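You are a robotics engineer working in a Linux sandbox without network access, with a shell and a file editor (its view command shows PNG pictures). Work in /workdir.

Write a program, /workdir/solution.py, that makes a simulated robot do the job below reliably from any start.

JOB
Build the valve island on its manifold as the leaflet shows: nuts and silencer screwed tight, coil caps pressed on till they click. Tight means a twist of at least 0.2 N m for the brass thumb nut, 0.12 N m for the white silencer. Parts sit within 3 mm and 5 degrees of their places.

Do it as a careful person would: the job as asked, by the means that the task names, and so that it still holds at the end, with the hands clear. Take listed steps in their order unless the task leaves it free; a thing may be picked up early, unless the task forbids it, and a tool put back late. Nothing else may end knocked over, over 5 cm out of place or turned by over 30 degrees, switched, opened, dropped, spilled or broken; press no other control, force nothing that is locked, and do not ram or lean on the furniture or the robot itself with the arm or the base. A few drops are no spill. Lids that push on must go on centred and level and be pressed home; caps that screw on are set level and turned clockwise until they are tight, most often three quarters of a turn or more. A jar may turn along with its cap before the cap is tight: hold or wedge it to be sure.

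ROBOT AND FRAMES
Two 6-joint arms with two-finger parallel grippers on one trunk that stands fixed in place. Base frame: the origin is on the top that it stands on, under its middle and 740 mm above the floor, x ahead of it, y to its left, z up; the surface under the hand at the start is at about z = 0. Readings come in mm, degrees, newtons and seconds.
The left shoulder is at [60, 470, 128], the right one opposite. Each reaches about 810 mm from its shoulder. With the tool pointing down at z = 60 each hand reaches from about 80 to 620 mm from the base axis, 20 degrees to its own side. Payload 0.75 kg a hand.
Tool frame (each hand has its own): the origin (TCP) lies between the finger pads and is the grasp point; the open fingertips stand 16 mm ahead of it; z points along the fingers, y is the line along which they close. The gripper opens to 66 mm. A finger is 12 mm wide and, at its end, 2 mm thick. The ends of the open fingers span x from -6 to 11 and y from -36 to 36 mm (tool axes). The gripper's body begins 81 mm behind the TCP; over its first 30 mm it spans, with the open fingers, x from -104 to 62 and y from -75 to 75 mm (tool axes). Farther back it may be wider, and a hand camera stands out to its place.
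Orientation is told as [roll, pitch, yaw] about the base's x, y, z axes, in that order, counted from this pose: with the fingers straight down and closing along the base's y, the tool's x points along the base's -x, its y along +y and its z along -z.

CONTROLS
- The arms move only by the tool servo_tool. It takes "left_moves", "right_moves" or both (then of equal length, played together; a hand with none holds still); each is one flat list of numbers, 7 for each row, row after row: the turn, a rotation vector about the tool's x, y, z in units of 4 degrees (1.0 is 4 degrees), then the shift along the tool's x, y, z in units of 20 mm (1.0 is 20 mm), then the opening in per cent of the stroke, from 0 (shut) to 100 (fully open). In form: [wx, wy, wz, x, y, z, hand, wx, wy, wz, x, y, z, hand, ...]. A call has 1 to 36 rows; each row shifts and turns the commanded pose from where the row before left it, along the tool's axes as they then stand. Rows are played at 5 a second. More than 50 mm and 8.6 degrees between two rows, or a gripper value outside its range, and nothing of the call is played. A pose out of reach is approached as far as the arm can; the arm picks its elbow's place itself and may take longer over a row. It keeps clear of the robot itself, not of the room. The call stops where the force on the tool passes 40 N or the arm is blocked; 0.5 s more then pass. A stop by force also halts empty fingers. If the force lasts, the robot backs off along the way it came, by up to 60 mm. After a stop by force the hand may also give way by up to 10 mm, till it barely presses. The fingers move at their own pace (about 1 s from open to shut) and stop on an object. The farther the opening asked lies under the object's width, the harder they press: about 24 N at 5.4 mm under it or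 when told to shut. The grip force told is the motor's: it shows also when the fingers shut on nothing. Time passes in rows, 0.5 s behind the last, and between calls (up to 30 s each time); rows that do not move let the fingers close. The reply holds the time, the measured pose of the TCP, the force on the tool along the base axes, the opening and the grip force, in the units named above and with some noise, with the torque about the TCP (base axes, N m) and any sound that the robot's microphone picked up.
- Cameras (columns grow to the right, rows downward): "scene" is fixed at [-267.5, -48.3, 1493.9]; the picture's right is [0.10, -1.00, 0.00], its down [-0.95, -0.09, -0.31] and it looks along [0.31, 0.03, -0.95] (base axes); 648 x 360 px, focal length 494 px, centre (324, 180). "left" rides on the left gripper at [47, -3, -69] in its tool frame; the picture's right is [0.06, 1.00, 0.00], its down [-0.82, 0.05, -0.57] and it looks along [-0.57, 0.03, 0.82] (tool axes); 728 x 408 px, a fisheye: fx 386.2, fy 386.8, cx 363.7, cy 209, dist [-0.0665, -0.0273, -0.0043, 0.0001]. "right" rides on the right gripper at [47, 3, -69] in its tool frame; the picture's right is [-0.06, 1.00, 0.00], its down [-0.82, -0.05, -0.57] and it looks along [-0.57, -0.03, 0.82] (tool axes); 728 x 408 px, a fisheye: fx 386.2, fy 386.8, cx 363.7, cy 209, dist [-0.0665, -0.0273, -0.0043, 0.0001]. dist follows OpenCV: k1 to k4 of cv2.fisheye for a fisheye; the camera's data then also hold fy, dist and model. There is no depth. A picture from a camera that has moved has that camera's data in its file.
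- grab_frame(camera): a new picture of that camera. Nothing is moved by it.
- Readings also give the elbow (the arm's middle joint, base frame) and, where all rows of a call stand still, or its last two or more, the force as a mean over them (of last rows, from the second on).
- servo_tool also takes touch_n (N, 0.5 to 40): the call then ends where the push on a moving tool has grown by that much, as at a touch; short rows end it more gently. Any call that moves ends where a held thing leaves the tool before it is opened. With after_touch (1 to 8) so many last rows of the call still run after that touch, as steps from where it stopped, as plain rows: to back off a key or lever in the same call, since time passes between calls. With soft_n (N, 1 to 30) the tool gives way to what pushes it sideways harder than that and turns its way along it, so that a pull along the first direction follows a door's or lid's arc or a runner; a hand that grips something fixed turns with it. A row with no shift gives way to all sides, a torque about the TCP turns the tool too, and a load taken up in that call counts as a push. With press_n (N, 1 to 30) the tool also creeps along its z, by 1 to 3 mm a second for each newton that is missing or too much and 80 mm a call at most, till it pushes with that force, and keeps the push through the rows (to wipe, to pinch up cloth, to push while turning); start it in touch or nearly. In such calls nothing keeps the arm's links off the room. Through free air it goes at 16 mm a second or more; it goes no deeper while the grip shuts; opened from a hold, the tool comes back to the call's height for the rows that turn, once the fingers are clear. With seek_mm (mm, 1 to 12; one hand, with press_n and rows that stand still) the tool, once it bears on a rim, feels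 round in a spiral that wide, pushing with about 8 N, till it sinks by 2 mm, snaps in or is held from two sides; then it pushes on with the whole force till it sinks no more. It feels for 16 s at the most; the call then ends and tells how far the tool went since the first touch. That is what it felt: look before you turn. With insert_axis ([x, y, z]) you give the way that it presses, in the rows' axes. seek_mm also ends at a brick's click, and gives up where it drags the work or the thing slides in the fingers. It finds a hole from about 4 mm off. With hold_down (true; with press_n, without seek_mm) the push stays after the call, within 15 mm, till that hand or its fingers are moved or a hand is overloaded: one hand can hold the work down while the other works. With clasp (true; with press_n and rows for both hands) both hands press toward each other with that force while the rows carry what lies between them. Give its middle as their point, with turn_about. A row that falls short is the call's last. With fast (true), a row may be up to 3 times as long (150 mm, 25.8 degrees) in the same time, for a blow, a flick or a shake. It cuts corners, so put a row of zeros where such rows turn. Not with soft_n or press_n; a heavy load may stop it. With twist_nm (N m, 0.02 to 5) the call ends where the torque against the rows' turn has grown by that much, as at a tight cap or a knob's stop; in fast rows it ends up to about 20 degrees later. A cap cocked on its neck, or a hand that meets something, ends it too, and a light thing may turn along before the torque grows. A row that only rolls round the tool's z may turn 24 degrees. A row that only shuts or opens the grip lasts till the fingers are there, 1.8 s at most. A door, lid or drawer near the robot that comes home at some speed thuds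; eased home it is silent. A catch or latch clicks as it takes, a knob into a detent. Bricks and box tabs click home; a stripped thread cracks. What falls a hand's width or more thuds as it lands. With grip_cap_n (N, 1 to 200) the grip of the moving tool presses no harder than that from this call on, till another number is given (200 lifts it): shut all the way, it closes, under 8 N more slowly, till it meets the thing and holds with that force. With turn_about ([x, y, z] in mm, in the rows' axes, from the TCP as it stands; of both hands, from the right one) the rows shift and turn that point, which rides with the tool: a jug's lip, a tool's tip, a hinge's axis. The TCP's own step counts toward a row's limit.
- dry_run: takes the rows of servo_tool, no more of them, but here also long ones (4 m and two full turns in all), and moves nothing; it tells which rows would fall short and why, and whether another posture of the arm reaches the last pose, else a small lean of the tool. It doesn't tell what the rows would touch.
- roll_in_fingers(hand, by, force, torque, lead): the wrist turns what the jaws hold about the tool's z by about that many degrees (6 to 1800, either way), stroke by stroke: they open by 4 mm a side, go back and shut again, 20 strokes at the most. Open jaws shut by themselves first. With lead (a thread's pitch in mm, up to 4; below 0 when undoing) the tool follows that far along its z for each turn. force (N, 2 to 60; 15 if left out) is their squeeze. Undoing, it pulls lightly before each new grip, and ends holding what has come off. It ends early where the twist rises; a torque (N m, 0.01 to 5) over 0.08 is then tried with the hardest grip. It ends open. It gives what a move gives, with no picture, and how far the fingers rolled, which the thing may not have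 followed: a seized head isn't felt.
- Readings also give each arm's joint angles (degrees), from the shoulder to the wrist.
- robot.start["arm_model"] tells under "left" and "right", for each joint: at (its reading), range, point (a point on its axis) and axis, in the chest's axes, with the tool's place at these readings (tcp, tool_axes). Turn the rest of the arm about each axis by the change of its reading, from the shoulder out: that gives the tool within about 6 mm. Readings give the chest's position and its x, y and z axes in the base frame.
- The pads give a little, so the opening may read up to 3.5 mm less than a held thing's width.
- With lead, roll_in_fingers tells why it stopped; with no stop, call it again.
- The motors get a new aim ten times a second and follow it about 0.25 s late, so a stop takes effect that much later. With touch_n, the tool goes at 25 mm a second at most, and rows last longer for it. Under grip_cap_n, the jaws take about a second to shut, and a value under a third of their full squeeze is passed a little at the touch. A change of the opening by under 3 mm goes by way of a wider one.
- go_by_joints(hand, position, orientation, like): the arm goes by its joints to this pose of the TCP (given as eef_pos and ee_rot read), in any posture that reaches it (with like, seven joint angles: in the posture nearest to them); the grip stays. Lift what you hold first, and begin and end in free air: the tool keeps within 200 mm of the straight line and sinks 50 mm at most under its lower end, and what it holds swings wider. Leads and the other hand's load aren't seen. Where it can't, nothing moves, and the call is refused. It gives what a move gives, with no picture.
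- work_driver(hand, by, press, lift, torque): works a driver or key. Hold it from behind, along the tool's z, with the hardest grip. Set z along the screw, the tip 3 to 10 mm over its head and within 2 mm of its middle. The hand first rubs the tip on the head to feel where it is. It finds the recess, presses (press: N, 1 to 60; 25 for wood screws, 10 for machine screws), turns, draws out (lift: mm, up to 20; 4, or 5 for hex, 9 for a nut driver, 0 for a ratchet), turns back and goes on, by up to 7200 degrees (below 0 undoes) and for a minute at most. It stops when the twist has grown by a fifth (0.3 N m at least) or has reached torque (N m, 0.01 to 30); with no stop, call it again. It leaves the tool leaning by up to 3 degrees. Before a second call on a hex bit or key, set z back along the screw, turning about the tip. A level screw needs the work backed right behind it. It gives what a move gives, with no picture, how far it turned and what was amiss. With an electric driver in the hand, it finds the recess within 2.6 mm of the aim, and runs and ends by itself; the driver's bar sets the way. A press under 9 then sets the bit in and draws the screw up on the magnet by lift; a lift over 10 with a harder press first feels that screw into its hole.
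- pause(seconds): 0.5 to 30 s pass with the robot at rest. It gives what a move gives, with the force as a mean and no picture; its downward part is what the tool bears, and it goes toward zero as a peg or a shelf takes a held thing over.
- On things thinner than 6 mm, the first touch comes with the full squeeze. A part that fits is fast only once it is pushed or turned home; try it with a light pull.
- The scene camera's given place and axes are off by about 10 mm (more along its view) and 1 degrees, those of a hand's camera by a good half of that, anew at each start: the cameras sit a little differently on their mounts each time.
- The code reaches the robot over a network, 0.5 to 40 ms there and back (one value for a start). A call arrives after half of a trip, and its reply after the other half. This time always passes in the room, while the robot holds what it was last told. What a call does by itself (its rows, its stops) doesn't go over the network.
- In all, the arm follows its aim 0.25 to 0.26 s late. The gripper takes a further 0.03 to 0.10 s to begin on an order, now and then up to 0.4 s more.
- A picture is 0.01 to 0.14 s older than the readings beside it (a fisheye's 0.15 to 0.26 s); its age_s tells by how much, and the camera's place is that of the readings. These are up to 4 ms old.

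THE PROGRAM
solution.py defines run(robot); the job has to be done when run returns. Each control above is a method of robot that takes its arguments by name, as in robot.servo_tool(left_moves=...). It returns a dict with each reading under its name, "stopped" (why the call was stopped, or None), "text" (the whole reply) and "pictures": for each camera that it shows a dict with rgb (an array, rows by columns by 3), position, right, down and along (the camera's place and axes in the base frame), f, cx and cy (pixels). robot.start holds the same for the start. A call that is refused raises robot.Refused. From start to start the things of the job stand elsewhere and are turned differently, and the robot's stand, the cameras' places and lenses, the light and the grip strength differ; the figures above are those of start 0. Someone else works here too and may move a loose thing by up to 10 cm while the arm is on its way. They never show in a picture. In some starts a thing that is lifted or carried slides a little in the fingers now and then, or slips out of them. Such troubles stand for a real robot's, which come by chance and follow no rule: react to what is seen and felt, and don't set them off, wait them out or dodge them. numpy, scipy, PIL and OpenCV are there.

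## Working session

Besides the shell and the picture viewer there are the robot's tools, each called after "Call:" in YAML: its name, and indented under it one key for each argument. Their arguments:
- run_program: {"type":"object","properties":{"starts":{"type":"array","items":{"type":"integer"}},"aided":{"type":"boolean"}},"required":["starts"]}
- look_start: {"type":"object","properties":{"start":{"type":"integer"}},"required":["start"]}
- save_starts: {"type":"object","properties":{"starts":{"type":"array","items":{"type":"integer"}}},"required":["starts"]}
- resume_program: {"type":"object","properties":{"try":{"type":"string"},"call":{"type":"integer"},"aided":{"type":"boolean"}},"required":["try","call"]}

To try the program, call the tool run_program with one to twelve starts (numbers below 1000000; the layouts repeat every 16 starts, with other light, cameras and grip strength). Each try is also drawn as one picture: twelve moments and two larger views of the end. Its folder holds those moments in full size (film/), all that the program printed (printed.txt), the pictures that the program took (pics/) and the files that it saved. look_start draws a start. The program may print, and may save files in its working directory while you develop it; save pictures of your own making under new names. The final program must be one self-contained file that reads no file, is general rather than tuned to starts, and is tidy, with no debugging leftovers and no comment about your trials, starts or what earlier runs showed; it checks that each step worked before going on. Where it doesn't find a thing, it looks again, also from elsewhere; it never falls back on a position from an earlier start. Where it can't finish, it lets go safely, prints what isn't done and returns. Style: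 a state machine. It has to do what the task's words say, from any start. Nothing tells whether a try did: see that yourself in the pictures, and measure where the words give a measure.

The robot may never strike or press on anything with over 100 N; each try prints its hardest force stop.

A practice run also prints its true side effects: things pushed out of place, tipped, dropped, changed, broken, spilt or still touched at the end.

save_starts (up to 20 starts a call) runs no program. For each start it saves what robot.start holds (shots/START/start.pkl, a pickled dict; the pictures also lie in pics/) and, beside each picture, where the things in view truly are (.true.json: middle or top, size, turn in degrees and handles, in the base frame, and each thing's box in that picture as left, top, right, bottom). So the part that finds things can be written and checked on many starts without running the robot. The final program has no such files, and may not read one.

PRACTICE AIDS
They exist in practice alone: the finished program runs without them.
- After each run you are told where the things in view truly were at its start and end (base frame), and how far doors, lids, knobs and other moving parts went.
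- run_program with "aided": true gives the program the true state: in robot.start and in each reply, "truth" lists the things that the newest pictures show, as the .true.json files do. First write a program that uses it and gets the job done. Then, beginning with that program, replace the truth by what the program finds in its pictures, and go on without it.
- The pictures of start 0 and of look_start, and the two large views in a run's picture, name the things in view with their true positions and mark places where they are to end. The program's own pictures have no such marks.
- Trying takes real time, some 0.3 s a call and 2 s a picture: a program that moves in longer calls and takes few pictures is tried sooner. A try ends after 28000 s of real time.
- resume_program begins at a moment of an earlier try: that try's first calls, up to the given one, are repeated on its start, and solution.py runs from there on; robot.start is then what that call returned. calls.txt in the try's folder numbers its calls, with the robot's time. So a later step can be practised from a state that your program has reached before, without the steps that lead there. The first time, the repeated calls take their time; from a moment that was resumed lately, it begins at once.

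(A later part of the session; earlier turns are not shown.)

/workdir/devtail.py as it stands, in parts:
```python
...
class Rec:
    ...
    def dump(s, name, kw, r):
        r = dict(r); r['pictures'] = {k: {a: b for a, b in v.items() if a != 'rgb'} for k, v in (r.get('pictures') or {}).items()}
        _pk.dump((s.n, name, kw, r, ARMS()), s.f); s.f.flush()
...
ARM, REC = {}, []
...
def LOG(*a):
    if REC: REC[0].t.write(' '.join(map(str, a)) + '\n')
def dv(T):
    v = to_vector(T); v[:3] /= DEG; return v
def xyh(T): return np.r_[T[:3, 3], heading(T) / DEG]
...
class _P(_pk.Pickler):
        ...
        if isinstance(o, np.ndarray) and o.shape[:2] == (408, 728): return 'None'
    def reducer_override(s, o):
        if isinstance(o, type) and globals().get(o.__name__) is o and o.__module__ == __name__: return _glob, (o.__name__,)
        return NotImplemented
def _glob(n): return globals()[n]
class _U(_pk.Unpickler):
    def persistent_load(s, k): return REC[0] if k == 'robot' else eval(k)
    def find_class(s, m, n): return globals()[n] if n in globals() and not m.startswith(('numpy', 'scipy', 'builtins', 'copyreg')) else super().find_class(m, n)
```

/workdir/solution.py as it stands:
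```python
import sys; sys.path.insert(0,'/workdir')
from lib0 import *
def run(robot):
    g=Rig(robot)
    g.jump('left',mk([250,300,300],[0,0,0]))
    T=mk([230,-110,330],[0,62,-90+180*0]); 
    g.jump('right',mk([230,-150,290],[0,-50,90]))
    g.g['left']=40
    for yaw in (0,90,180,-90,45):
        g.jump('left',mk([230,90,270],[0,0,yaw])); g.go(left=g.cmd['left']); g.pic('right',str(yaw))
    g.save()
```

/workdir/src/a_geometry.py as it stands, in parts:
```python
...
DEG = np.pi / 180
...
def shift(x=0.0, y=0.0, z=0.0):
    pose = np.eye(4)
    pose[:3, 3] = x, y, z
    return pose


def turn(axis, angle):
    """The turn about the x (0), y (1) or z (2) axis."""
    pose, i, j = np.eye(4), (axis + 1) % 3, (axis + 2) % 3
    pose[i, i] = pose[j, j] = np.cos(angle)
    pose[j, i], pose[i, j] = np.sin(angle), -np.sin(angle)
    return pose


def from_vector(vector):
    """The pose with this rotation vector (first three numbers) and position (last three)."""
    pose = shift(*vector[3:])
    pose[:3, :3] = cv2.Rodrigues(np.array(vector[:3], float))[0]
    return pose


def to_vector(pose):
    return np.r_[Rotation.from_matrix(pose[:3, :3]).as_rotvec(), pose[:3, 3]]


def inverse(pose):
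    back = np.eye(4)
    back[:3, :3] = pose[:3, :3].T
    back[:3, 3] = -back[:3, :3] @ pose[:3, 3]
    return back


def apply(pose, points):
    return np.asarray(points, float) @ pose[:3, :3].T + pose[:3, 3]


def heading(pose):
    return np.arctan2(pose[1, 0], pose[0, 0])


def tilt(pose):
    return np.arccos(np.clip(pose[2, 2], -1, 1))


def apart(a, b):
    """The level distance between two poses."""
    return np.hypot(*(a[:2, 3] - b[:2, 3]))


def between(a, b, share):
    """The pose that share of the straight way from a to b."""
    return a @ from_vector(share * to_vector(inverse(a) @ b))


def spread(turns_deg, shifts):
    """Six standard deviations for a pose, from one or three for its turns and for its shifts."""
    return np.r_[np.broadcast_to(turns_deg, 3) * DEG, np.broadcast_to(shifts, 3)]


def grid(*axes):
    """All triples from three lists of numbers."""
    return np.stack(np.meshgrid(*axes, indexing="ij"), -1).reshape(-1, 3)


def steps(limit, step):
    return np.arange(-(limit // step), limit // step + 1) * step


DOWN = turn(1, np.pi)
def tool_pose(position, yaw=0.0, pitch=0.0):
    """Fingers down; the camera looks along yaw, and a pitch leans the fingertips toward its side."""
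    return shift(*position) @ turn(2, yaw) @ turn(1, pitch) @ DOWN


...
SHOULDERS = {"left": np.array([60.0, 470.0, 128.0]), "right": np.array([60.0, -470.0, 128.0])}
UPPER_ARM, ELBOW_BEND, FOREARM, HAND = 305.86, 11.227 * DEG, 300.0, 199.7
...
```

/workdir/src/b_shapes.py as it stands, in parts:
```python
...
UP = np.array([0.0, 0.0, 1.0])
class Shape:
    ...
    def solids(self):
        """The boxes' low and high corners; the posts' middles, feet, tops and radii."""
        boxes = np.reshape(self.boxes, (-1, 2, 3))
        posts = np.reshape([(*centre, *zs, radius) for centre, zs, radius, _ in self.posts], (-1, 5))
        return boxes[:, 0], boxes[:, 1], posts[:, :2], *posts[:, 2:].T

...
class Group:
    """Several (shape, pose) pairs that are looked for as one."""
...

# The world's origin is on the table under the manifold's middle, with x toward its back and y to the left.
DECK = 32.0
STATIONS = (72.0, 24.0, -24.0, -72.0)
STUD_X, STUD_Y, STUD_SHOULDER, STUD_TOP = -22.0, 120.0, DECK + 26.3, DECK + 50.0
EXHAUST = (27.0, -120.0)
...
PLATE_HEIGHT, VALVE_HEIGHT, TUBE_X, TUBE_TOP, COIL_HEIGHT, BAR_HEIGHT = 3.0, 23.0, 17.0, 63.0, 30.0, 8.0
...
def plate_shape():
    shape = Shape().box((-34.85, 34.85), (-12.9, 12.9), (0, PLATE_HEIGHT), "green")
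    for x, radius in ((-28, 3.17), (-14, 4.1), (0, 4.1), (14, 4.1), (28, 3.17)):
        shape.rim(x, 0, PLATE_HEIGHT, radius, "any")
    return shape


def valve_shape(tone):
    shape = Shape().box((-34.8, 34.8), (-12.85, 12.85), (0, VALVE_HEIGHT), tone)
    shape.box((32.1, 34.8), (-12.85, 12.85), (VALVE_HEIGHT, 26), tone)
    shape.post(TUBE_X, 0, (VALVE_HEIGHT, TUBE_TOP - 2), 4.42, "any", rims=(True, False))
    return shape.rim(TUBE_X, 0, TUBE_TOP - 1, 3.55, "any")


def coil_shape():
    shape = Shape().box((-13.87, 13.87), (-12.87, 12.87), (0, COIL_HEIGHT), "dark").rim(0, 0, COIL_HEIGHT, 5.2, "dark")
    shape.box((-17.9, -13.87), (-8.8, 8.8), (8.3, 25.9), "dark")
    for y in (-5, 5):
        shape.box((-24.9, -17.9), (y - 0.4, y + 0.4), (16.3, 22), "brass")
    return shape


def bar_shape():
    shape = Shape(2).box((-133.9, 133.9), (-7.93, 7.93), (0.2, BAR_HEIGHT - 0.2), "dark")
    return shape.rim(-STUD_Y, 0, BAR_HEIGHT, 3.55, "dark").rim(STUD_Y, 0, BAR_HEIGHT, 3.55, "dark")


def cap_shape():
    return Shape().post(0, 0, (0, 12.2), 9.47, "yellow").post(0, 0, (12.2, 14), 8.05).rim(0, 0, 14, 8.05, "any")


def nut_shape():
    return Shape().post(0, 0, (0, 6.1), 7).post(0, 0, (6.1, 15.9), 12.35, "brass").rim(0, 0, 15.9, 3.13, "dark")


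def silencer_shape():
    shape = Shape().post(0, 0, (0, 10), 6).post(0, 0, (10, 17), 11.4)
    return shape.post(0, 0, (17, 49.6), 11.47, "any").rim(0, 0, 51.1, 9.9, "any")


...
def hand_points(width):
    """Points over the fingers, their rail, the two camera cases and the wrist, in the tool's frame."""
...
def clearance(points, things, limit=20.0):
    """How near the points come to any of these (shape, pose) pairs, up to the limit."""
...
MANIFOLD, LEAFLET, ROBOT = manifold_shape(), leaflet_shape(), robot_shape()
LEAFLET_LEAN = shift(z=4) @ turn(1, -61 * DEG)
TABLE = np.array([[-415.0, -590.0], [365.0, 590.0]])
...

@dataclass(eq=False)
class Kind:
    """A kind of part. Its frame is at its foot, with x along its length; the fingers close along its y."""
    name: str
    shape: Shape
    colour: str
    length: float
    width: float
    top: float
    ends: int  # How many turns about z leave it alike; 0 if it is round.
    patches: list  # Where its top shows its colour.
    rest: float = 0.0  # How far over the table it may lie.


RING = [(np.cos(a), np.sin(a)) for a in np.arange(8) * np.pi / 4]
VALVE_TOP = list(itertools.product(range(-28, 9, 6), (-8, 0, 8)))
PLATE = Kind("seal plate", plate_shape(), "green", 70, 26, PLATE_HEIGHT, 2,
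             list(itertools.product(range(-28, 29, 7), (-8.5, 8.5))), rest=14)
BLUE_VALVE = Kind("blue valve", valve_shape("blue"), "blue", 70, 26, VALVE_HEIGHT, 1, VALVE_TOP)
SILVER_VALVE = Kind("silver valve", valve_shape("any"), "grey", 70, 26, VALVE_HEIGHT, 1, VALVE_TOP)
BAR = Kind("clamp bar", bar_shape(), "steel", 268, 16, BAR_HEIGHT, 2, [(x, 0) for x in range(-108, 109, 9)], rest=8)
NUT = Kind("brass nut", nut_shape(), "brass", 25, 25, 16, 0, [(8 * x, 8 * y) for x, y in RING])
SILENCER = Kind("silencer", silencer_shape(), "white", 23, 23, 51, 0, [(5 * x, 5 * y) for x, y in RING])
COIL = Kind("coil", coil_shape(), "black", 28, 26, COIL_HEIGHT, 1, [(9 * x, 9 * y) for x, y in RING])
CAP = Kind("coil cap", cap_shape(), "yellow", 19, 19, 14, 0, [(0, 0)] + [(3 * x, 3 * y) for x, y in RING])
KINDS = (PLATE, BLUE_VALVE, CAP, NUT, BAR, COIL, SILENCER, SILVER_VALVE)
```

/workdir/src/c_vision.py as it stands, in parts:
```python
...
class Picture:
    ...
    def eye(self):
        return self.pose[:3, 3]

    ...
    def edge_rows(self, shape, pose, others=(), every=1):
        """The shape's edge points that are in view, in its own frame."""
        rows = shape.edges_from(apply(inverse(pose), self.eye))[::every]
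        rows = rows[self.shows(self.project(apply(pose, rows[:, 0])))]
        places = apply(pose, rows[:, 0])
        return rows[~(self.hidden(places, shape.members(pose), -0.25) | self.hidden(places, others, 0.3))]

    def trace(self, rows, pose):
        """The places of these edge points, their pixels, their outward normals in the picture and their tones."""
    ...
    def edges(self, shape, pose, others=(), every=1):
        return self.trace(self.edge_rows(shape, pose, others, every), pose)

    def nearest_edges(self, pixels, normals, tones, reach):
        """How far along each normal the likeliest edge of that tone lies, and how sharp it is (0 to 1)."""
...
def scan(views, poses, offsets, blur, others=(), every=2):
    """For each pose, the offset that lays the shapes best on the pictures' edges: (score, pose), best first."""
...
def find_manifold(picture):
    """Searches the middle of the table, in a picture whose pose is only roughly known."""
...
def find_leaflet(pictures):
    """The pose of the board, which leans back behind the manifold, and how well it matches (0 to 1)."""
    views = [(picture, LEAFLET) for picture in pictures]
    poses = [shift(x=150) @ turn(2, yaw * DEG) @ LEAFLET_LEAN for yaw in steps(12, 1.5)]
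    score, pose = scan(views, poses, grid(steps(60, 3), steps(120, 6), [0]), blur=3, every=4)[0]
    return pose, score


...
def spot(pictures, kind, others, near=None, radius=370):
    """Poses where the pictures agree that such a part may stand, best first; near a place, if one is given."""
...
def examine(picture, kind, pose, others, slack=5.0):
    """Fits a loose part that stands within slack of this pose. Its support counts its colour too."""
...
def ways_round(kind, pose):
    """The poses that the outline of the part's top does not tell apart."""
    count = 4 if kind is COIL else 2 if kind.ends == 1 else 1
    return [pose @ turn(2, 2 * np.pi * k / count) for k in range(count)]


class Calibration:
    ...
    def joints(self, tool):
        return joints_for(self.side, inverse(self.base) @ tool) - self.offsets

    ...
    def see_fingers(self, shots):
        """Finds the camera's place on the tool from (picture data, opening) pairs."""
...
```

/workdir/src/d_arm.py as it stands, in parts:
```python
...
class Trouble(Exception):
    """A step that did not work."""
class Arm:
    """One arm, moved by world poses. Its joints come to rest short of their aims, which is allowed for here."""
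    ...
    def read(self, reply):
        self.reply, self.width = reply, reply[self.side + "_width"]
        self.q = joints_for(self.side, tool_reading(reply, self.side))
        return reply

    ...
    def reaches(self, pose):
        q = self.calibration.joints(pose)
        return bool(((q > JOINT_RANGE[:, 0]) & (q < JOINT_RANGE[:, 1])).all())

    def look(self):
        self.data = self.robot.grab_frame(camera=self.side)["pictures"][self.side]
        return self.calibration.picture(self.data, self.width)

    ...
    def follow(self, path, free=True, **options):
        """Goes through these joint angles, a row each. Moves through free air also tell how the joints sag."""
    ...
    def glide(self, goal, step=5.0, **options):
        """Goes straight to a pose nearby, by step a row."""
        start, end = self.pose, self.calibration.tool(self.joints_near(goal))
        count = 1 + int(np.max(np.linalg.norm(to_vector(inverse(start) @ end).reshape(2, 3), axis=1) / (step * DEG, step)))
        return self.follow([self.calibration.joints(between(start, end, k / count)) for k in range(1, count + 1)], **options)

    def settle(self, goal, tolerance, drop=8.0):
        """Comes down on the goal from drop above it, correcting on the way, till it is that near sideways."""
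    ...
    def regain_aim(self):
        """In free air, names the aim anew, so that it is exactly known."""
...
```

```bash
cd /workdir; python3 - <<'E'
p='/workdir/src/b_shapes.py'; s=open(p).read()
old=s[s.index('@dataclass(eq=False)\nclass Kind'):]
new='''@dataclass(eq=False)
class Kind:
    """A kind of part. Its frame is at its foot, with x along its length; the fingers close along its y."""
    name: str
    count: int
    shape: Shape
    colour: str
    length: float
    width: float
    top: float
    ends: int  # How many turns about z leave it alike; 0 if it is round.
    patches: list  # Where its top shows its colour.
    hold: float  # How far over its foot the fingertips take it.
    entry: float  # How far over its seat it first meets what guides it.
    places: tuple = (0,)  # Where along it the fingertips may take it.
    rest: float = 0.0  # How far over the table it may lie.

    @functools.cached_property
    def points(self):
        """Points over its solids."""
        middle, half = self.shape.bounds
        points = middle + grid(*(np.linspace(-size, size, int(size / 3) + 2) for size in half))
        return points[self.shape.distance(points) < 2]


RING = [(np.cos(a), np.sin(a)) for a in np.arange(8) * np.pi / 4]
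VALVE_TOP = list(itertools.product(range(-28, 9, 6), (-8, 0, 8)))
PLATE = Kind("seal plate", 4, plate_shape(), "green", 70, 26, PLATE_HEIGHT, 2,
             list(itertools.product(range(-28, 29, 7), (-8.5, 8.5))), hold=-1.5, entry=11, rest=14)
BLUE_VALVE = Kind("blue valve", 2, valve_shape("blue"), "blue", 70, 26, VALVE_HEIGHT, 1, VALVE_TOP,
                  hold=10, entry=8, places=(0, -6, 8, -14))
SILVER_VALVE = Kind("silver valve", 2, valve_shape("any"), "grey", 70, 26, VALVE_HEIGHT, 1, VALVE_TOP,
                    hold=10, entry=8, places=(0, -6, 8, -14))
BAR = Kind("clamp bar", 1, bar_shape(), "steel", 268, 16, BAR_HEIGHT, 2, [(x, 0) for x in range(-108, 109, 9)],
           hold=0, entry=STUD_TOP - STUD_SHOULDER, rest=8)
NUT = Kind("brass nut", 2, nut_shape(), "brass", 25, 25, 16, 0, [(8 * x, 8 * y) for x, y in RING],
           hold=4, entry=16, places=(-4,))
SILENCER = Kind("silencer", 1, silencer_shape(), "white", 23, 23, 51, 0, [(5 * x, 5 * y) for x, y in RING],
                hold=32, entry=10, places=(-4,))
COIL = Kind("coil", 4, coil_shape(), "black", 28, 26, COIL_HEIGHT, 1, [(9 * x, 9 * y) for x, y in RING],
            hold=13, entry=TUBE_TOP - VALVE_HEIGHT)
CAP = Kind("coil cap", 4, cap_shape(), "yellow", 19, 19, 14, 0, [(0, 0)] + [(3 * x, 3 * y) for x, y in RING],
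           hold=3, entry=10)
KINDS = (PLATE, BLUE_VALVE, CAP, NUT, BAR, COIL, SILENCER, SILVER_VALVE)


def leaflet_steps():
    """The kinds of part and their seats in the world, in the leaflet's order."""
    plate_top = DECK + PLATE_HEIGHT
    valve_top = plate_top + VALVE_HEIGHT
    valves = (BLUE_VALVE, SILVER_VALVE, SILVER_VALVE, BLUE_VALVE)
    return [*((PLATE, shift(0, y, DECK)) for y in STATIONS),
            *((kind, shift(0, y, plate_top)) for kind, y in zip(valves, STATIONS)),
            (BAR, shift(STUD_X, 0, STUD_SHOULDER) @ turn(2, np.pi / 2)),
            *((NUT, shift(STUD_X, y, STUD_SHOULDER + BAR_HEIGHT)) for y in (STUD_Y, -STUD_Y)),
            (SILENCER, shift(*EXHAUST, DECK - 10)),
            *((COIL, shift(TUBE_X, y, valve_top)) for y in STATIONS),
            *((CAP, shift(TUBE_X, y, valve_top + COIL_HEIGHT)) for y in STATIONS)]
'''
s=s.replace(old,new); open(p,'w').write(s)
E
cat > src/e_plan.py <<'E'
from d_arm import *


# ------------------------------------------------------------------------------------------------- planning

@dataclass(eq=False)
class Part:
    kind: Kind
    pose: np.ndarray
    mounted: bool = False


def level(pose):
    return shift(*pose[:3, 3]) @ turn(2, heading(pose))


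def alike(kind, pose):
    """The poses in which the part would stand just as in this one."""
    count = kind.ends or 12
    return [pose @ turn(2, 2 * np.pi * k / count) for k in range(count)]


def lean_and_yaw(tool):
    """Splits the tool's turn into a yaw of the upright tool and the rotation vector that then leans it."""
    axis = np.cross(tool[:3, 2], UP)
    lean = axis * np.arccos(np.clip(-tool[2, 2], -1, 1)) / (np.linalg.norm(axis) + 1e-12)
    return lean, heading(from_vector([*-lean, 0, 0, 0]) @ tool @ DOWN)


def crossing(arm, goal, via):
    """The tool's poses on the way to the goal, straight but for a bend over via, with the wrist kept in range."""
    (lean, yaw), (last_lean, last_yaw) = lean_and_yaw(arm.pose), lean_and_yaw(goal)
    change = arm.calibration.joints(goal) - arm.q
    swing = last_yaw - yaw + 2 * np.pi * np.round((change[0] - change[5] - last_yaw + yaw) / (2 * np.pi))
    corners = np.array([arm.pose[:2, 3], *([] if via is None else [via]), goal[:2, 3]])
    along = np.r_[0, np.cumsum(np.linalg.norm(np.diff(corners, axis=0), axis=1) + 1e-6)]
    rise = goal[2, 3] - arm.pose[2, 3]
    count = 2 + int(max(along[-1] / 18, abs(rise) / 18, abs(swing) / (6 * DEG), np.linalg.norm(last_lean - lean) / (4 * DEG)))
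    return [from_vector([*lean + share * (last_lean - lean), *(np.interp(share * along[-1], along, c) for c in corners.T),
                         arm.pose[2, 3] + share * rise]) @ turn(2, yaw + share * swing) @ DOWN
            for share in np.linspace(0, 1, count)]


def route(arm, goal, points, things, margin=12.0):
    """The poses of a way to the goal that rises just enough for these points of the tool to clear the things."""
    best, least = None, np.inf
    for via in (None, *itertools.product((-220, -120, 0), (-340, -200, 0, 200, 340))):
        poses = crossing(arm, goal, via)
        ceilings = np.array([arm.ceiling(pose) for pose in poses])
        heights = np.array([pose[2, 3] for pose in poses])
        for height in np.arange(heights.min(), 330, 12):
            cost = 18 * len(poses) + 2 * (height - heights.min()) + 100 * (via is not None)
            raised = [shift(z=z) @ pose for z, pose in zip(np.minimum(np.maximum(heights, height), ceilings) - heights, poses)]
            if cost >= least or not all(map(arm.reaches, raised[1:-1])):
                break
            if clearance(np.concatenate([apply(pose, points) for pose in raised]), things) >= margin:
                best, least = raised, cost
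    if best is None:
        raise Trouble(f"the {arm.side} arm has no free way")
    return best


def upright_way(start, end, step=15.0):
    count = int(abs(end[2, 3] - start[2, 3]) / step + 0.9)
    return [between(start, end, k / count) for k in range(1, count + 1)]


@dataclass(eq=False)
class Grasp:
    """An arm, its tool's pose in the part's frame and the opening with which the fingers fit round the part."""
    arm: Arm
    grip: np.ndarray
    opening: float
    score: float


def grasps(arms, part, things):
    """The ways to take the part where it stands, best first."""
    kind, found = part.kind, []
    yaws = np.arange(0, 360, 180 if kind.ends else 30) * DEG
    for arm, yaw, pitch, place in itertools.product(arms, yaws, (0, -15, 15, -30, 30), kind.places):
        along = shift(x=place) @ turn(2, yaw) if kind.ends else turn(2, yaw) @ shift(x=-place)
        grip = shift(z=kind.hold + 5 * abs(np.sin(pitch * DEG))) @ along @ turn(1, pitch * DEG) @ DOWN @ shift(-4, 0, -16)
        tool = level(part.pose) @ grip
        if arm.reaches(tool) and arm.reaches(shift(z=90) @ tool):
            rooms = [(min(gap / 2, clearance(apply(tool, hand_points(kind.width + gap)), things)), gap) for gap in (16, 10, 6)]
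            room, gap = max(rooms)
            if room > 1:
                cramped = max(0, np.abs(arm.calibration.joints(tool)[5]) / DEG - 135) / 10
                found.append(Grasp(arm, grip, kind.width + gap, min(room, 6) - abs(pitch) / 3 - abs(place) / 8 - cramped))
    return sorted(found, key=lambda grasp: -grasp.score)


def room_to_put(arm, kind, tool, things, above):
    """How much room the opened hand has at this pose; below zero if it cannot come down there from above."""
    if not (arm.reaches(tool) and arm.reaches(shift(z=above) @ tool)):
        return -1.0
    return clearance(apply(tool, hand_points(kind.width + 8)), things, 8)


def best_seat(arm, kind, grip, seat, things):
    """Of the ways round that the part may sit, the one that suits this grip best: (room, pose)."""
    if tilt(grip @ DOWN) > 8 * DEG:
        return -1.0, seat
    options = [(room_to_put(arm, kind, pose @ grip, things, kind.entry + 20), pose) for pose in alike(kind, seat)]
    return max(options, key=lambda option: option[0] + np.cos(heading(option[1] @ grip @ DOWN)))
E
python3 - <<'E'
p='/workdir/src/d_arm.py'; s=open(p).read()
s=s.replace('''    def look(self):''','''    def ceiling(self, pose):
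        """How high the tool can be lifted from this pose before the arm is stretched."""
        wrist = pose[:3, 3] - HAND * pose[:3, 2] - apply(self.calibration.base, SHOULDERS[self.side])
        return pose[2, 3] - wrist[2] + np.sqrt(max(600 ** 2 - wrist[:2] @ wrist[:2], 0))

    def look(self):''')
open(p,'w').write(s)
E
cat > src/f_job.py <<'E'
from e_plan import *


# -------------------------------------------------------------------------------------------------- the job

# Poses of the right tool in the base frame (x, y, z, yaw and pitch in degrees); the left one's are mirrored.
PARK = (270, -410, 270, 0, 10)
FINGER_VIEW = (250, -250, 220, 0, 25)
FIRST_VIEWS = [(240, -110, 290, 30, 10), (200, -120, 260, 40, 0), (220, -140, 330, 10, 10), (280, -150, 300, 60, 15)]
SURVEY_VIEWS = [(220, -140, 340, -90, 30), (300, -420, 300, -90, 30), (340, -380, 300, -30, 15),
                (300, -300, 300, 60, 15), (300, -300, 300, 120, 15), (240, -110, 290, 30, 10)]


class Job:
    """The state machine: each state is a method that returns the next one."""

    def __init__(self, robot):
        self.robot = robot
        self.arms = [Arm(robot, side) for side in SHOULDERS]
        self.steps, self.parts, self.fixed = leaflet_steps(), [], []
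        self.arm, self.part, self.grasp, self.grip, self.spot = None, None, None, None, None

    def run(self, state):
        while state:
            state = state()

    # -- moving

    def things(self, *but):
        return self.fixed + [(part.kind.shape, part.pose) for part in self.parts if part not in but]

    def view_pose(self, arm, view):
        x, y, z, yaw, pitch = view
        sign = -1 if arm.side == "left" else 1
        return arm.calibration.base @ tool_pose((x, sign * y, z), sign * yaw * DEG, pitch * DEG)

    def use(self, arm):
        """Makes this the working arm, with the other one out of its way."""
        if self.arm not in (None, arm):
            self.travel(self.view_pose(self.arm, PARK), Arm.STROKE)
        self.arm = arm

    def travel(self, goal, opening=None):
        arm, holding = self.arm, self.grip is not None
        arm.regain_aim()
        points = hand_points(round(max(arm.width, opening or 0)))[::3]
        if holding:
            points = np.r_[points, apply(inverse(self.grip), self.part.kind.points)]
        poses = route(arm, goal, points, self.things(self.part) if holding else self.things())
        rise = upright_way(arm.pose, poses[0])
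        if opening is not None and rise:
            arm.follow([arm.calibration.joints(pose) for pose in rise])
            rise = []
        arm.opening = arm.opening if opening is None else opening
        cross = poses[1:] if holding else poses[::-2][::-1]
        arm.follow([arm.calibration.joints(pose) for pose in rise + cross + upright_way(poses[-1], goal)])

    def gaze(self, point, yaw, pitch, distance):
        """The tool's pose that has this point in the upper middle of the picture."""
        pose = tool_pose((0, 0, 0), yaw, pitch)
        return shift(*point - apply(pose @ self.arm.calibration.mount, (0, 0.2 * distance, distance))) @ pose

    # -- getting to know the arms and the table

    def calibrate(self):
        for arm in self.arms:
            self.use(arm)
            self.travel(self.view_pose(arm, PARK))
        for arm in self.arms:
            self.use(arm)
            self.fixed = [(ROBOT, arm.calibration.base)]
            self.find_fingers()
            self.find_world()
            self.travel(self.view_pose(arm, PARK))
            self.arm = None
        self.fixed = [(ROBOT, self.arms[0].calibration.base), (MANIFOLD, np.eye(4))]
        return self.survey

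    def find_fingers(self):
        arm = self.arm
        for view in (FINGER_VIEW, *SURVEY_VIEWS):
            self.travel(self.view_pose(arm, view))
            shots = []
            for opening in (23, Arm.STROKE):
                arm.grip(opening, rows=3)
                arm.look()
                shots.append((arm.data, arm.width))
            if arm.calibration.see_fingers(shots):
                return
        raise Trouble(f"the {arm.side} camera does not show the fingers")

    def find_world(self):
        arm, calibration = self.arm, self.arm.calibration
        for view in FIRST_VIEWS:
            self.travel(self.view_pose(arm, view))
            picture = arm.look()
            found = find_manifold(picture)
            if found.support > 0.7:
                break
        else:
            raise Trouble("the manifold was not found")
        calibration.see_manifold(arm.data, picture, found)
        self.fixed = [(ROBOT, calibration.base), (MANIFOLD, np.eye(4)), (LEAFLET, shift(x=120) @ LEAFLET_LEAN)]
        sign = 1 if arm.side == "left" else -1
        for yaw, pitch, distance in ((70, 0, 225), (0, 5, 195), (-60, 10, 215), (20, -15, 200), (120, 15, 215)):
            views = (self.gaze(np.array([0, sign * y, DECK]), -sign * yaw * DEG, pitch * DEG, distance) for y in range(40, 140, 10))
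            goal = next((pose for pose in views if arm.reaches(shift(z=15) @ pose)
                         and clearance(apply(pose, hand_points(Arm.STROKE)), self.fixed) > 15), None)
            if goal is not None:
                self.travel(goal)
                self.see_manifold(arm.look(), 20)
        if len(calibration.sightings) < 4:
            raise Trouble(f"the {arm.side} arm could not be calibrated")

    def see_manifold(self, picture, slack):
        views, offsets = [(picture, MANIFOLD)], steps(slack, 2)
        start = scan(views, [turn(2, yaw * DEG) for yaw in steps(4, 2)], grid(offsets, offsets, [0]), 2, every=3)[0][1]
        found = fit(views, start, spread(3, 15), reaches=(12, 10, 8, 6, 4, 3, 2, 2))
        if found.support > 0.65:
            self.arm.calibration.see_manifold(self.arm.data, picture, found)

    def survey(self):
        pictures = []
        for arm in self.arms[::-1]:
            self.use(arm)
            shots = []
            for view in SURVEY_VIEWS:
                self.travel(self.view_pose(arm, view), Arm.STROKE)
                shots.append(arm.look())
            table = grid(np.arange(-400, 130, 20), steps(560, 20), [0])
            arm.calibration.grey = np.median(np.concatenate(
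                [colours[seen] * shot.grey for shot in shots for colours, seen in [shot.colours(table)]]), axis=0)
            for shot in shots:
                shot.grey = arm.calibration.grey
            pictures += shots
        self.fixed[2:] = [(LEAFLET, find_leaflet(pictures)[0])]
        self.plain = plain_places(pictures)
        for kind in KINDS:
            self.parts += find_parts(pictures, kind, kind.count, self.things())
        return self.choose

    # -- one part after another

    def choose(self):
        if not self.steps:
            return None
        kind, seat = self.steps[0]
        options = []
        for part in self.parts:
            if part.kind is kind and not part.mounted:
                things = self.things(part)
                for grasp in grasps(self.arms, part, things):
                    room = best_seat(grasp.arm, kind, grasp.grip, seat, things)[0]
                    score = grasp.score + (20 + min(room, 5) if room > 1 else 0) + 3 * (part is self.part)
                    options.append((score - apart(part.pose, seat) / 200, part, grasp, room > 1))
        if not options:
            raise Trouble(f"no {kind.name} can be taken")
        _, self.part, self.grasp, direct = max(options, key=lambda option: option[0])
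        self.spot = None if direct else self.relay_spot(self.grasp.arm, self.grasp.grip)
        return self.approach

    def relay_spot(self, arm, grip):
        """A free place on the table where this arm can put the part, and from where it can go to its seat."""
        (kind, seat), things = self.steps[0], self.things(self.part)
        shoulders = [apply(each.calibration.base, SHOULDERS[each.side])[:2] for each in self.arms]
        places = [place for place in grid(np.arange(-330, 60, 10), steps(420, 10), [0])]
        able = [i for i, each in enumerate(self.arms) if best_seat(each, kind, DOWN, seat, [])[0] > 0]
        mine = shoulders[self.arms.index(arm)]
        places.sort(key=lambda place: max(np.hypot(*place[:2] - mine), min(np.hypot(*place[:2] - shoulders[i]) for i in able), 450)
                    + 0.1 * np.hypot(*place[:2] - seat[:2, 3]))
        for place in places:
            for yaw in np.arange(0, 360, 30) * DEG:
                pose = shift(*place) @ turn(2, yaw)
                outline = apply(pose, grid(steps(kind.length / 2 + 8, 4), steps(kind.width / 2 + 14, 4), [0]))
                if not self.plain(outline).all() or clearance(apply(pose, kind.points), things) < 15:
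                    continue
                if room_to_put(arm, kind, pose @ grip, things, 80) > 5 and any(
                        grasp.score > 3 and best_seat(grasp.arm, kind, grasp.grip, seat, things)[0] > 1
                        for grasp in grasps(self.arms, Part(kind, pose), things)):
                    return pose
        raise Trouble(f"no place to put the {kind.name} down")

    def approach(self):
        part, grasp = self.part, self.grasp
        self.use(grasp.arm)
        tool, things = level(part.pose) @ grasp.grip, self.things()
        views = (shift(z=lift) @ tool @ shift(x=back) for lift in range(45, 160, 10) for back in (20, 10, 0))
        goal = next((pose for pose in views if self.arm.reaches(pose)
                     and clearance(apply(pose, hand_points(Arm.STROKE)), things) > 14), None)
        if goal is None:
            raise Trouble(f"no view of the {part.kind.name}")
        self.travel(goal, Arm.STROKE)
        picture, others = self.arm.look(), self.things(part)
        found = max((examine(picture, part.kind, pose, others) for pose in ways_round(part.kind, part.pose)),
                    key=lambda each: each.support)
        if found.support < 0.55:
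            raise Trouble(f"the {part.kind.name} is not where it was")
        moved = to_vector(inverse(level(part.pose)) @ level(found.pose))
        part.pose = found.pose
        return self.pick if np.hypot(*moved[3:5]) < 10 and abs(moved[2]) < 12 * DEG else self.choose

    def pick(self):
        arm, part, kind = self.arm, self.part, self.part.kind
        tool = level(part.pose) @ self.grasp.grip
        arm.opening = self.grasp.opening
        above = kind.top - kind.hold + 6
        arm.glide(shift(z=arm.pose[2, 3] - tool[2, 3]) @ tool, 10)
        arm.settle(shift(z=above) @ tool, 0.8)
        arm.glide(tool, 4, free=False)
        arm.grip(0, rows=4)
        self.grip = inverse(level(part.pose)) @ arm.pose
        if abs(arm.width - kind.width) > 5:
            raise Trouble(f"the fingers missed the {kind.name}")
        arm.glide(shift(z=25) @ arm.pose, 6)
        return self.mount if self.spot is None else self.put_down

    def see_held(self, picture, things):
        """Finds how the part sits in the fingers."""
        kind, tool = self.part.kind, picture.pose @ inverse(self.arm.calibration.mount)
        views, pose = [(picture, kind.shape)], tool @ inverse(self.grip)
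        found = fit(views, pose, spread((1, 2, 1), (2, 1, 2)), things, reaches=(9, 7, 5, 3, 2, 2))
        self.grip = inverse(found.pose) @ tool
        return found

    def see_island(self, picture, others):
        island = Group([(MANIFOLD, np.eye(4))] + [(part.kind.shape, part.pose) for part in self.parts if part.mounted])
        return fit([(picture, island)], np.eye(4), spread(0.4, 2), others, reaches=(9, 7, 5, 3, 2, 2))

    def release(self):
        arm, kind = self.arm, self.part.kind
        self.part.pose = level(arm.pose @ inverse(self.grip))
        arm.grip(kind.width + 8, rows=3)
        self.grip = None
        arm.glide(shift(z=kind.top - kind.hold + 12) @ arm.pose, 6)

    def put_down(self):
        arm = self.arm
        self.travel(shift(z=25) @ self.spot @ self.grip)
        self.see_held(arm.look(), [])
        arm.glide(shift(z=8) @ self.spot @ self.grip, 6)
        arm.glide(shift(z=-2) @ self.spot @ self.grip, 2.5, free=False)
        self.release()
        self.part.pose[2, 3] = 0
        return self.choose

    def mount(self):
        arm, part, (kind, seat) = self.arm, self.part, self.steps[0]
        seat = best_seat(arm, kind, self.grip, seat, self.things(part))[1]
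        self.travel(shift(z=kind.entry + 16) @ seat @ self.grip)
        picture = arm.look()
        held = self.see_held(picture, [])
        island = self.see_island(picture, [(kind.shape, held.pose)])
        goal = island.pose @ seat @ self.grip
        arm.settle(shift(z=kind.entry + 3) @ goal, 0.5)
        picture = arm.look()
        held = self.see_held(picture, [])
        island = self.see_island(picture, [(kind.shape, held.pose)])
        arm.glide(shift(z=-3) @ goal, 3, free=False)
        picture = arm.look()
        held = self.see_held(picture, [])
        self.release()
        part.pose, part.mounted = seat, True
        picture = arm.look()
        island = self.see_island(picture, [])
        fit([(picture, kind.shape)], island.pose @ seat, spread(2, 2), self.things(part))
        self.steps.pop(0)
        return self.choose


def run(robot):
    job = Job(robot)
    job.run(job.calibrate)
E
cat >> src/c_vision.py <<'E'
E
python3 - <<'E'
p='/workdir/src/e_plan.py'; s=open(p).read()
s=s.replace('''def level(pose):''','''def find_parts(pictures, kind, count, things):
    """Up to so many parts of this kind that the pictures show besides the known things."""
    tried, found = [], []
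    for _, seed in spot(pictures, kind, things):
        if len(tried) >= count + 8 or sum(support > 0.7 for support, _ in found) >= count:
            break
        if any(apart(seed, pose) < 12 for pose in tried) or clearance(apply(seed, [(0, 0, 3)]), things) < 6:
            continue
        tried.append(seed)
        others = [(shape, pose) for shape, pose in things if shape in (ROBOT, LEAFLET, MANIFOLD) or apart(pose, seed) < 200]
        shown = [len(picture.edge_rows(kind.shape, seed, others, 3)) / np.linalg.norm(picture.eye - seed[:3, 3])
                 for picture in pictures]
        views = [pictures[i] for i in np.argsort(shown)[::-1][:3] if shown[i] > 0.45 * max(shown)]
        fits = [[examine(picture, kind, pose, others) for picture in views] for pose in ways_round(kind, seed)]
        if views:
            best = max(fits, key=lambda row: sum(each.support for each in row))
            found.append((np.mean([each.support for each in best]), max(best, key=lambda each: each.support).pose))
    parts = []
    for support, pose in sorted(found, key=lambda each: -each[0]):
        if support > 0.3 and all(apart(pose, part.pose) > 0.8 * kind.width for part in parts):
            parts.append(Part(kind, pose))
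    return parts[:count]


class plain_places:
    """Tells which places of the table some picture shows bare."""

    def __init__(self, pictures):
        points = grid(*(np.arange(low, high, 3) for low, high in TABLE.T), [0]).reshape(-1, len(np.arange(*TABLE[:, 1], 3)), 3)
        bare = np.zeros(points.shape[:2], bool)
        for picture in pictures:
            colours, seen = picture.colours(points)
            rough = cv2.morphologyEx(colours.mean(2), cv2.MORPH_GRADIENT, np.ones((3, 3)))
            near = np.linalg.norm(points - picture.eye, axis=2) < 520
            even = seen & near & (rough < 0.07) & (np.ptp(colours, axis=2) < 0.07) & (np.abs(colours.mean(2) - 0.95) < 0.3)
            bare |= cv2.erode(even.astype(np.uint8), np.ones((5, 5))) > 0
        self.bare = bare

    def __call__(self, points):
        cells = np.clip(np.round((points[:, :2] - TABLE[0]) / 3).astype(int), 0, np.array(self.bare.shape) - 1)
        return self.bare[tuple(cells.T)]


def level(pose):''')
open(p,'w').write(s)
E
cat >> devtail.py <<'E'
def draw(p, things=(), s=1.5, others=(), gamma=.75, text=None):
    im = cv2.resize((255 * (p.rgb / 255.) ** gamma).astype(np.uint8), None, fx=s, fy=s, interpolation=cv2.INTER_CUBIC)
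    for sh, T, oth in things:
        _, uv, n, t = p.edges(sh, T, oth)
        if not len(uv): continue
        d, w = p.nearest_edges(uv, n, t, 2)
        for u, g in zip(uv, (abs(d) < 1) & (w > 0)): cv2.circle(im, tuple(np.round(((u + .5) * s - .5) * 16).astype(int).tolist()), 10, (0, 255, 0) if g else (255, 0, 0), -1, cv2.LINE_AA, 4)
    if text: cv2.putText(im, text, (5, 18), 0, .55, (255, 255, 0), 1, cv2.LINE_AA)
    return im
def nameof(sh): return next((k.name for k in KINDS if k.shape is sh), 'manifold' if sh is MANIFOLD else 'group' if isinstance(sh, Group) else 'shape')
_fit = fit; FITS = {}; QUIET = [0]
def fit(views, pose, doubt, others=(), *a, **k):
    f = _fit(views, pose, doubt, others, *a, **k); p, sh = views[0]
    if not QUIET[0] and REC:
        LOG(f"    fit {nameof(sh)} s{f.support:.2f} n{f.points} at {xyh(f.pose)} tilt {tilt(f.pose) / DEG:.1f} d {dv(inverse(pose) @ f.pose)}")
        if FITS.get('p') is not p: FITS.update(p=p, l={}, n=REC[0].n)
        key = nameof(sh), round(f.pose[0, 3] / 15), round(f.pose[1, 3] / 15)
        if key not in FITS['l'] or FITS['l'][key][0] < f.support: FITS['l'][key] = f.support, (sh, f.pose, others)
        FITS['dirty'] = True
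    return f
def flush():
    if FITS.get('dirty'):
        _os.makedirs('dbg', exist_ok=True); FITS['dirty'] = False
        cv2.imwrite(f"dbg/{FITS['n']:04d}.jpg", draw(FITS['p'], [v[1] for v in FITS['l'].values()], text=f"#{FITS['n']} " + ' '.join(f'{k[0]} {v[0]:.2f}' for k, v in FITS['l'].items()))[..., ::-1])
_look = Arm.look
def _lk(s): flush(); return _look(s)
Arm.look = _lk
_fp = find_parts
def find_parts(*a, **k):
    QUIET[0] += 1; t = _tm.process_time()
    try: r = _fp(*a, **k)
    finally: QUIET[0] -= 1
    LOG('  found', a[1].name, *[xyh(p.pose).round() for p in r], f'{_tm.process_time() - t:.1f}s'); return r
_settle = Arm.settle
def _st(s, goal, *a, **k):
    r = _settle(s, goal, *a, **k); LOG('    settled', dv(inverse(goal) @ s.pose), 'sag', s.sag / DEG); return r
Arm.settle = _st
def wrap(job_class):
    def make(name, f):
        def state(job):
            flush(); _os.makedirs('st', exist_ok=True); r = REC[0]
            with open(f'st/{r.n:04d}.pkl', 'wb') as h: _P(h).dump((job, name))
            k = job.steps[0] if job.steps else None
            LOG(f"== {name} @{r.n} real {_tm.time() - r.t0:.0f} cpu {_tm.process_time():.0f}", k[0].name + str(k[1][:2, 3]) if k else '', 'part', xyh(job.part.pose) if job.part else '')
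            if OPT.get('stop') and eval(OPT['stop']): raise SystemExit
            try: return f(job)
            except Exception as e: LOG('!! ', name, repr(e)); raise
        state.__name__ = name; return state
    for name in STATES:
        if hasattr(job_class, name): setattr(job_class, name, make(name, getattr(job_class, name)))
STATES = 'calibrate survey choose approach pick put_down mount screw press check search recover inspect finish give_up'.split()
wrap(Job)
_run = run
def run(robot):
    rec = Rec(robot, OPT.get('call', 0)); REC[:] = [rec]
    try:
        if OPT.get('state'):
            job, name = _U(open(OPT['state'], 'rb')).load()
            for a in job.arms: ARM[a.side] = a
            if OPT.get('pre'): exec(OPT['pre'], globals(), dict(job=job))
            job.run(getattr(job, OPT.get('at', name)))
        else: _run(rec)
    except SystemExit: pass
    except Exception: LOG(_tb.format_exc()); print(_tb.format_exc()[-600:])
    flush(); print('real', round(_tm.time() - rec.t0), 'cpu', round(_tm.process_time()), 'calls', rec.n)
E
cat > build.py <<'E'
"""python3 build.py final | python3 build.py [key=value ...]  (keys: stop, run+call [resume], at, pre, extra)"""
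import glob,re,sys
def source():
    out=''
    for f in sorted(glob.glob('/workdir/src/?_*.py')):
        s=open(f).read(); out+=re.sub(r'^from [a-z]_\w+ import \*\n','',s)
    return out
if __name__=='__main__':
    out=source()
    if sys.argv[1:]!=['final']:
        o=dict(a.split('=',1) for a in sys.argv[1:])
        if 'call' in o: o['call']=int(o['call']); o['state']=f"/workdir/runs/{o['run']}/st/{o['call']:04d}.pkl"; open(o['state'])
        out+=f"\n\nOPT = {o!r}\n"+open('/workdir/devtail.py').read()
        if 'extra' in o: out+='\n'+open(o['extra']).read()
    open('/workdir/solution.py','w').write(out); compile(out,'s','exec'); print(out.count('\n'),'lines')
E
python3 build.py stop="len(job.steps)<=18"
```

```text
1431 lines
```

Call:
run_program:
  starts: [1]
  aided: true

```text
start 1: the program ran to its end; ended at 0 s after 0 calls; force stops 0; side effects: none; picture: runs/009_start1/film.png
truly, at the start (base frame, mm): green seal plate middle [430.0, 339.0, 16.0], turned -90.0 degrees; blue valve middle [264.0, 356.0, 32.0], turned 154.0 degrees; black coil middle [277.0, -204.0, 15.0], turned 93.0 degrees; green seal plate middle [430.0, 283.0, 16.0], turned -90.0 degrees; silver valve middle [266.0, 248.0, 32.0], turned -13.0 degrees; black coil middle [302.0, -155.0, 15.0], turned 81.0 degrees; green seal plate middle [430.0, 227.0, 16.0], turned -90.0 degrees; silver valve middle [451.0, -25.0, 32.0], turned -92.0 degrees; black coil middle [204.0, -296.0, 15.0], turned 175.0 degrees; green seal plate middle [429.0, 169.0, 16.0], turned -96.0 degrees; blue valve middle [551.0, 291.0, 32.0], turned 122.0 degrees; black coil middle [260.0, -390.0, 15.0], turned -68.0 degrees; clamp bar middle [213.0, -17.0, 4.0], turned -91.0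 degrees; yellow coil cap middle [121.0, 7.0, 7.0], turned 137.0 degrees; yellow coil cap middle [164.0, -101.0, 7.0], turned -174.0 degrees; yellow coil cap middle [387.0, -354.0, 7.0], turned 4.0 degrees
truly, at the end (base frame, mm): green seal plate middle [430.0, 339.0, 16.0], turned -90.0 degrees; blue valve middle [264.0, 356.0, 32.0], turned 154.0 degrees; black coil middle [277.0, -204.0, 15.0], turned 93.0 degrees; green seal plate middle [430.0, 283.0, 16.0], turned -90.0 degrees; silver valve middle [266.0, 248.0, 32.0], turned -13.0 degrees; black coil middle [302.0, -155.0, 15.0], turned 81.0 degrees; green seal plate middle [430.0, 227.0, 16.0], turned -90.0 degrees; silver valve middle [451.0, -25.0, 32.0], turned -92.0 degrees; black coil middle [204.0, -296.0, 15.0], turned 175.0 degrees; green seal plate middle [429.0, 169.0, 16.0], turned -96.0 degrees; blue valve middle [551.0, 291.0, 32.0], turned 122.0 degrees; black coil middle [260.0, -390.0, 15.0], turned -68.0 degrees; clamp bar middle [213.0, -17.0, 4.0], turned -91.0 degrees; yellow coil cap middle [121.0, 7.0, 7.0], turned 137.0 degrees; yellow coil cap middle [164.0, -101.0, 7.0], turned -174.0 degrees; yellow coil cap middle [387.0, -354.0, 7.0], turned 4.0 degrees
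Traceback (most recent call last):
  File "solution.py", line 1428, in run
    else: _run(rec)
          ~~~~^^^^^
  File "solution.py", line 1309, in run
    job.run(job.calibrate)
    ~~~~~~~^^^^^^^^^^^^^^^
  File "solution.py", line 1062, in run
    state = state()
  File "solution.py", line 1408, in state
    with open(f'st/{r.n:04d}.pkl', 'wb') as h: _P(h).dump((job, name))
                                               ~~~~~~~~~~^^^^^^^^^^^^^
_pickle.PicklingError: Can't pickle <function _glob at 0x7fc05def8720>: import of module '<run_path>' failed

real 0 cpu 1 calls 0
```

```bash
cd /workdir; python3 - <<'E'
s=open('devtail.py').read()
a=s.index("    def reducer_override"); b=s.index("class _U(")
s=s[:a]+"        if isinstance(o, type) and globals().get(o.__name__) is o and o.__module__ == __name__: return o.__name__\n"+s[b:]
a=s.index("    def find_class"); b=s.index("def draw(")
s=s[:a]+s[b:]
open('devtail.py','w').write(s)
E
python3 build.py stop="len(job.steps)<=18"
```

```text
1427 lines
```

Call:
run_program:
  starts: [1]
  aided: true

```text
start 1: the program ran to its end; ended at 1 s after 1 calls; force stops 0; side effects: none; picture: runs/010_start1/film.png
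truly, at the start (base frame, mm): green seal plate middle [430.0, 339.0, 16.0], turned -90.0 degrees; blue valve middle [264.0, 356.0, 32.0], turned 154.0 degrees; black coil middle [277.0, -204.0, 15.0], turned 93.0 degrees; green seal plate middle [430.0, 283.0, 16.0], turned -90.0 degrees; silver valve middle [266.0, 248.0, 32.0], turned -13.0 degrees; black coil middle [302.0, -155.0, 15.0], turned 81.0 degrees; green seal plate middle [430.0, 227.0, 16.0], turned -90.0 degrees; silver valve middle [451.0, -25.0, 32.0], turned -92.0 degrees; black coil middle [204.0, -296.0, 15.0], turned 175.0 degrees; green seal plate middle [429.0, 169.0, 16.0], turned -96.0 degrees; blue valve middle [551.0, 291.0, 32.0], turned 122.0 degrees; black coil middle [260.0, -390.0, 15.0], turned -68.0 degrees; clamp bar middle [213.0, -17.0, 4.0], turned -91.0 degrees; yellow coil cap middle [121.0, 7.0, 7.0], turned 137.0 degrees; yellow coil cap middle [164.0, -101.0, 7.0], turned -174.0 degrees; yellow coil cap middle [387.0, -354.0, 7.0], turned 4.0 degrees
truly, at the end (base frame, mm): green seal plate middle [430.0, 339.0, 16.0], turned -90.0 degrees; blue valve middle [264.0, 356.0, 32.0], turned 154.0 degrees; black coil middle [277.0, -204.0, 15.0], turned 93.0 degrees; green seal plate middle [430.0, 283.0, 16.0], turned -90.0 degrees; silver valve middle [266.0, 248.0, 32.0], turned -13.0 degrees; black coil middle [302.0, -155.0, 15.0], turned 81.0 degrees; green seal plate middle [430.0, 227.0, 16.0], turned -90.0 degrees; silver valve middle [451.0, -25.0, 32.0], turned -92.0 degrees; black coil middle [204.0, -296.0, 15.0], turned 175.0 degrees; green seal plate middle [429.0, 169.0, 16.0], turned -96.0 degrees; blue valve middle [551.0, 291.0, 32.0], turned 122.0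 degrees; black coil middle [260.0, -390.0, 15.0], turned -68.0 degrees; clamp bar middle [213.0, -17.0, 4.0], turned -91.0 degrees; yellow coil cap middle [121.0, 7.0, 7.0], turned 137.0 degrees; yellow coil cap middle [164.0, -101.0, 7.0], turned -174.0 degrees; yellow coil cap middle [387.0, -354.0, 7.0], turned 4.0 degrees
w_pose(arm, PARK))
    ~~~~~~~~~~~^^^^^^^^^^^^^^^^^^^^^^^^^^^
  File "solution.py", line 1086, in travel
    poses = route(arm, goal, points, self.things(self.part) if holding else self.things())
  File "solution.py", line 986, in route
    if cost >= least or not all(map(arm.reaches, raised[1:-1])):
                            ~~~^^^^^^^^^^^^^^^^^^^^^^^^^^^^^^^^
  File "solution.py", line 811, in reaches
    return bool(((q > JOINT_RANGE[:, 0]) & (q < JOINT_RANGE[:, 1])).all())
                  ^^^^^^^^^^^^^^^^^^^^^
ValueError: operands could not be broadcast together with shapes (6,) (2,) 

real 1 cpu 1 calls 1
```

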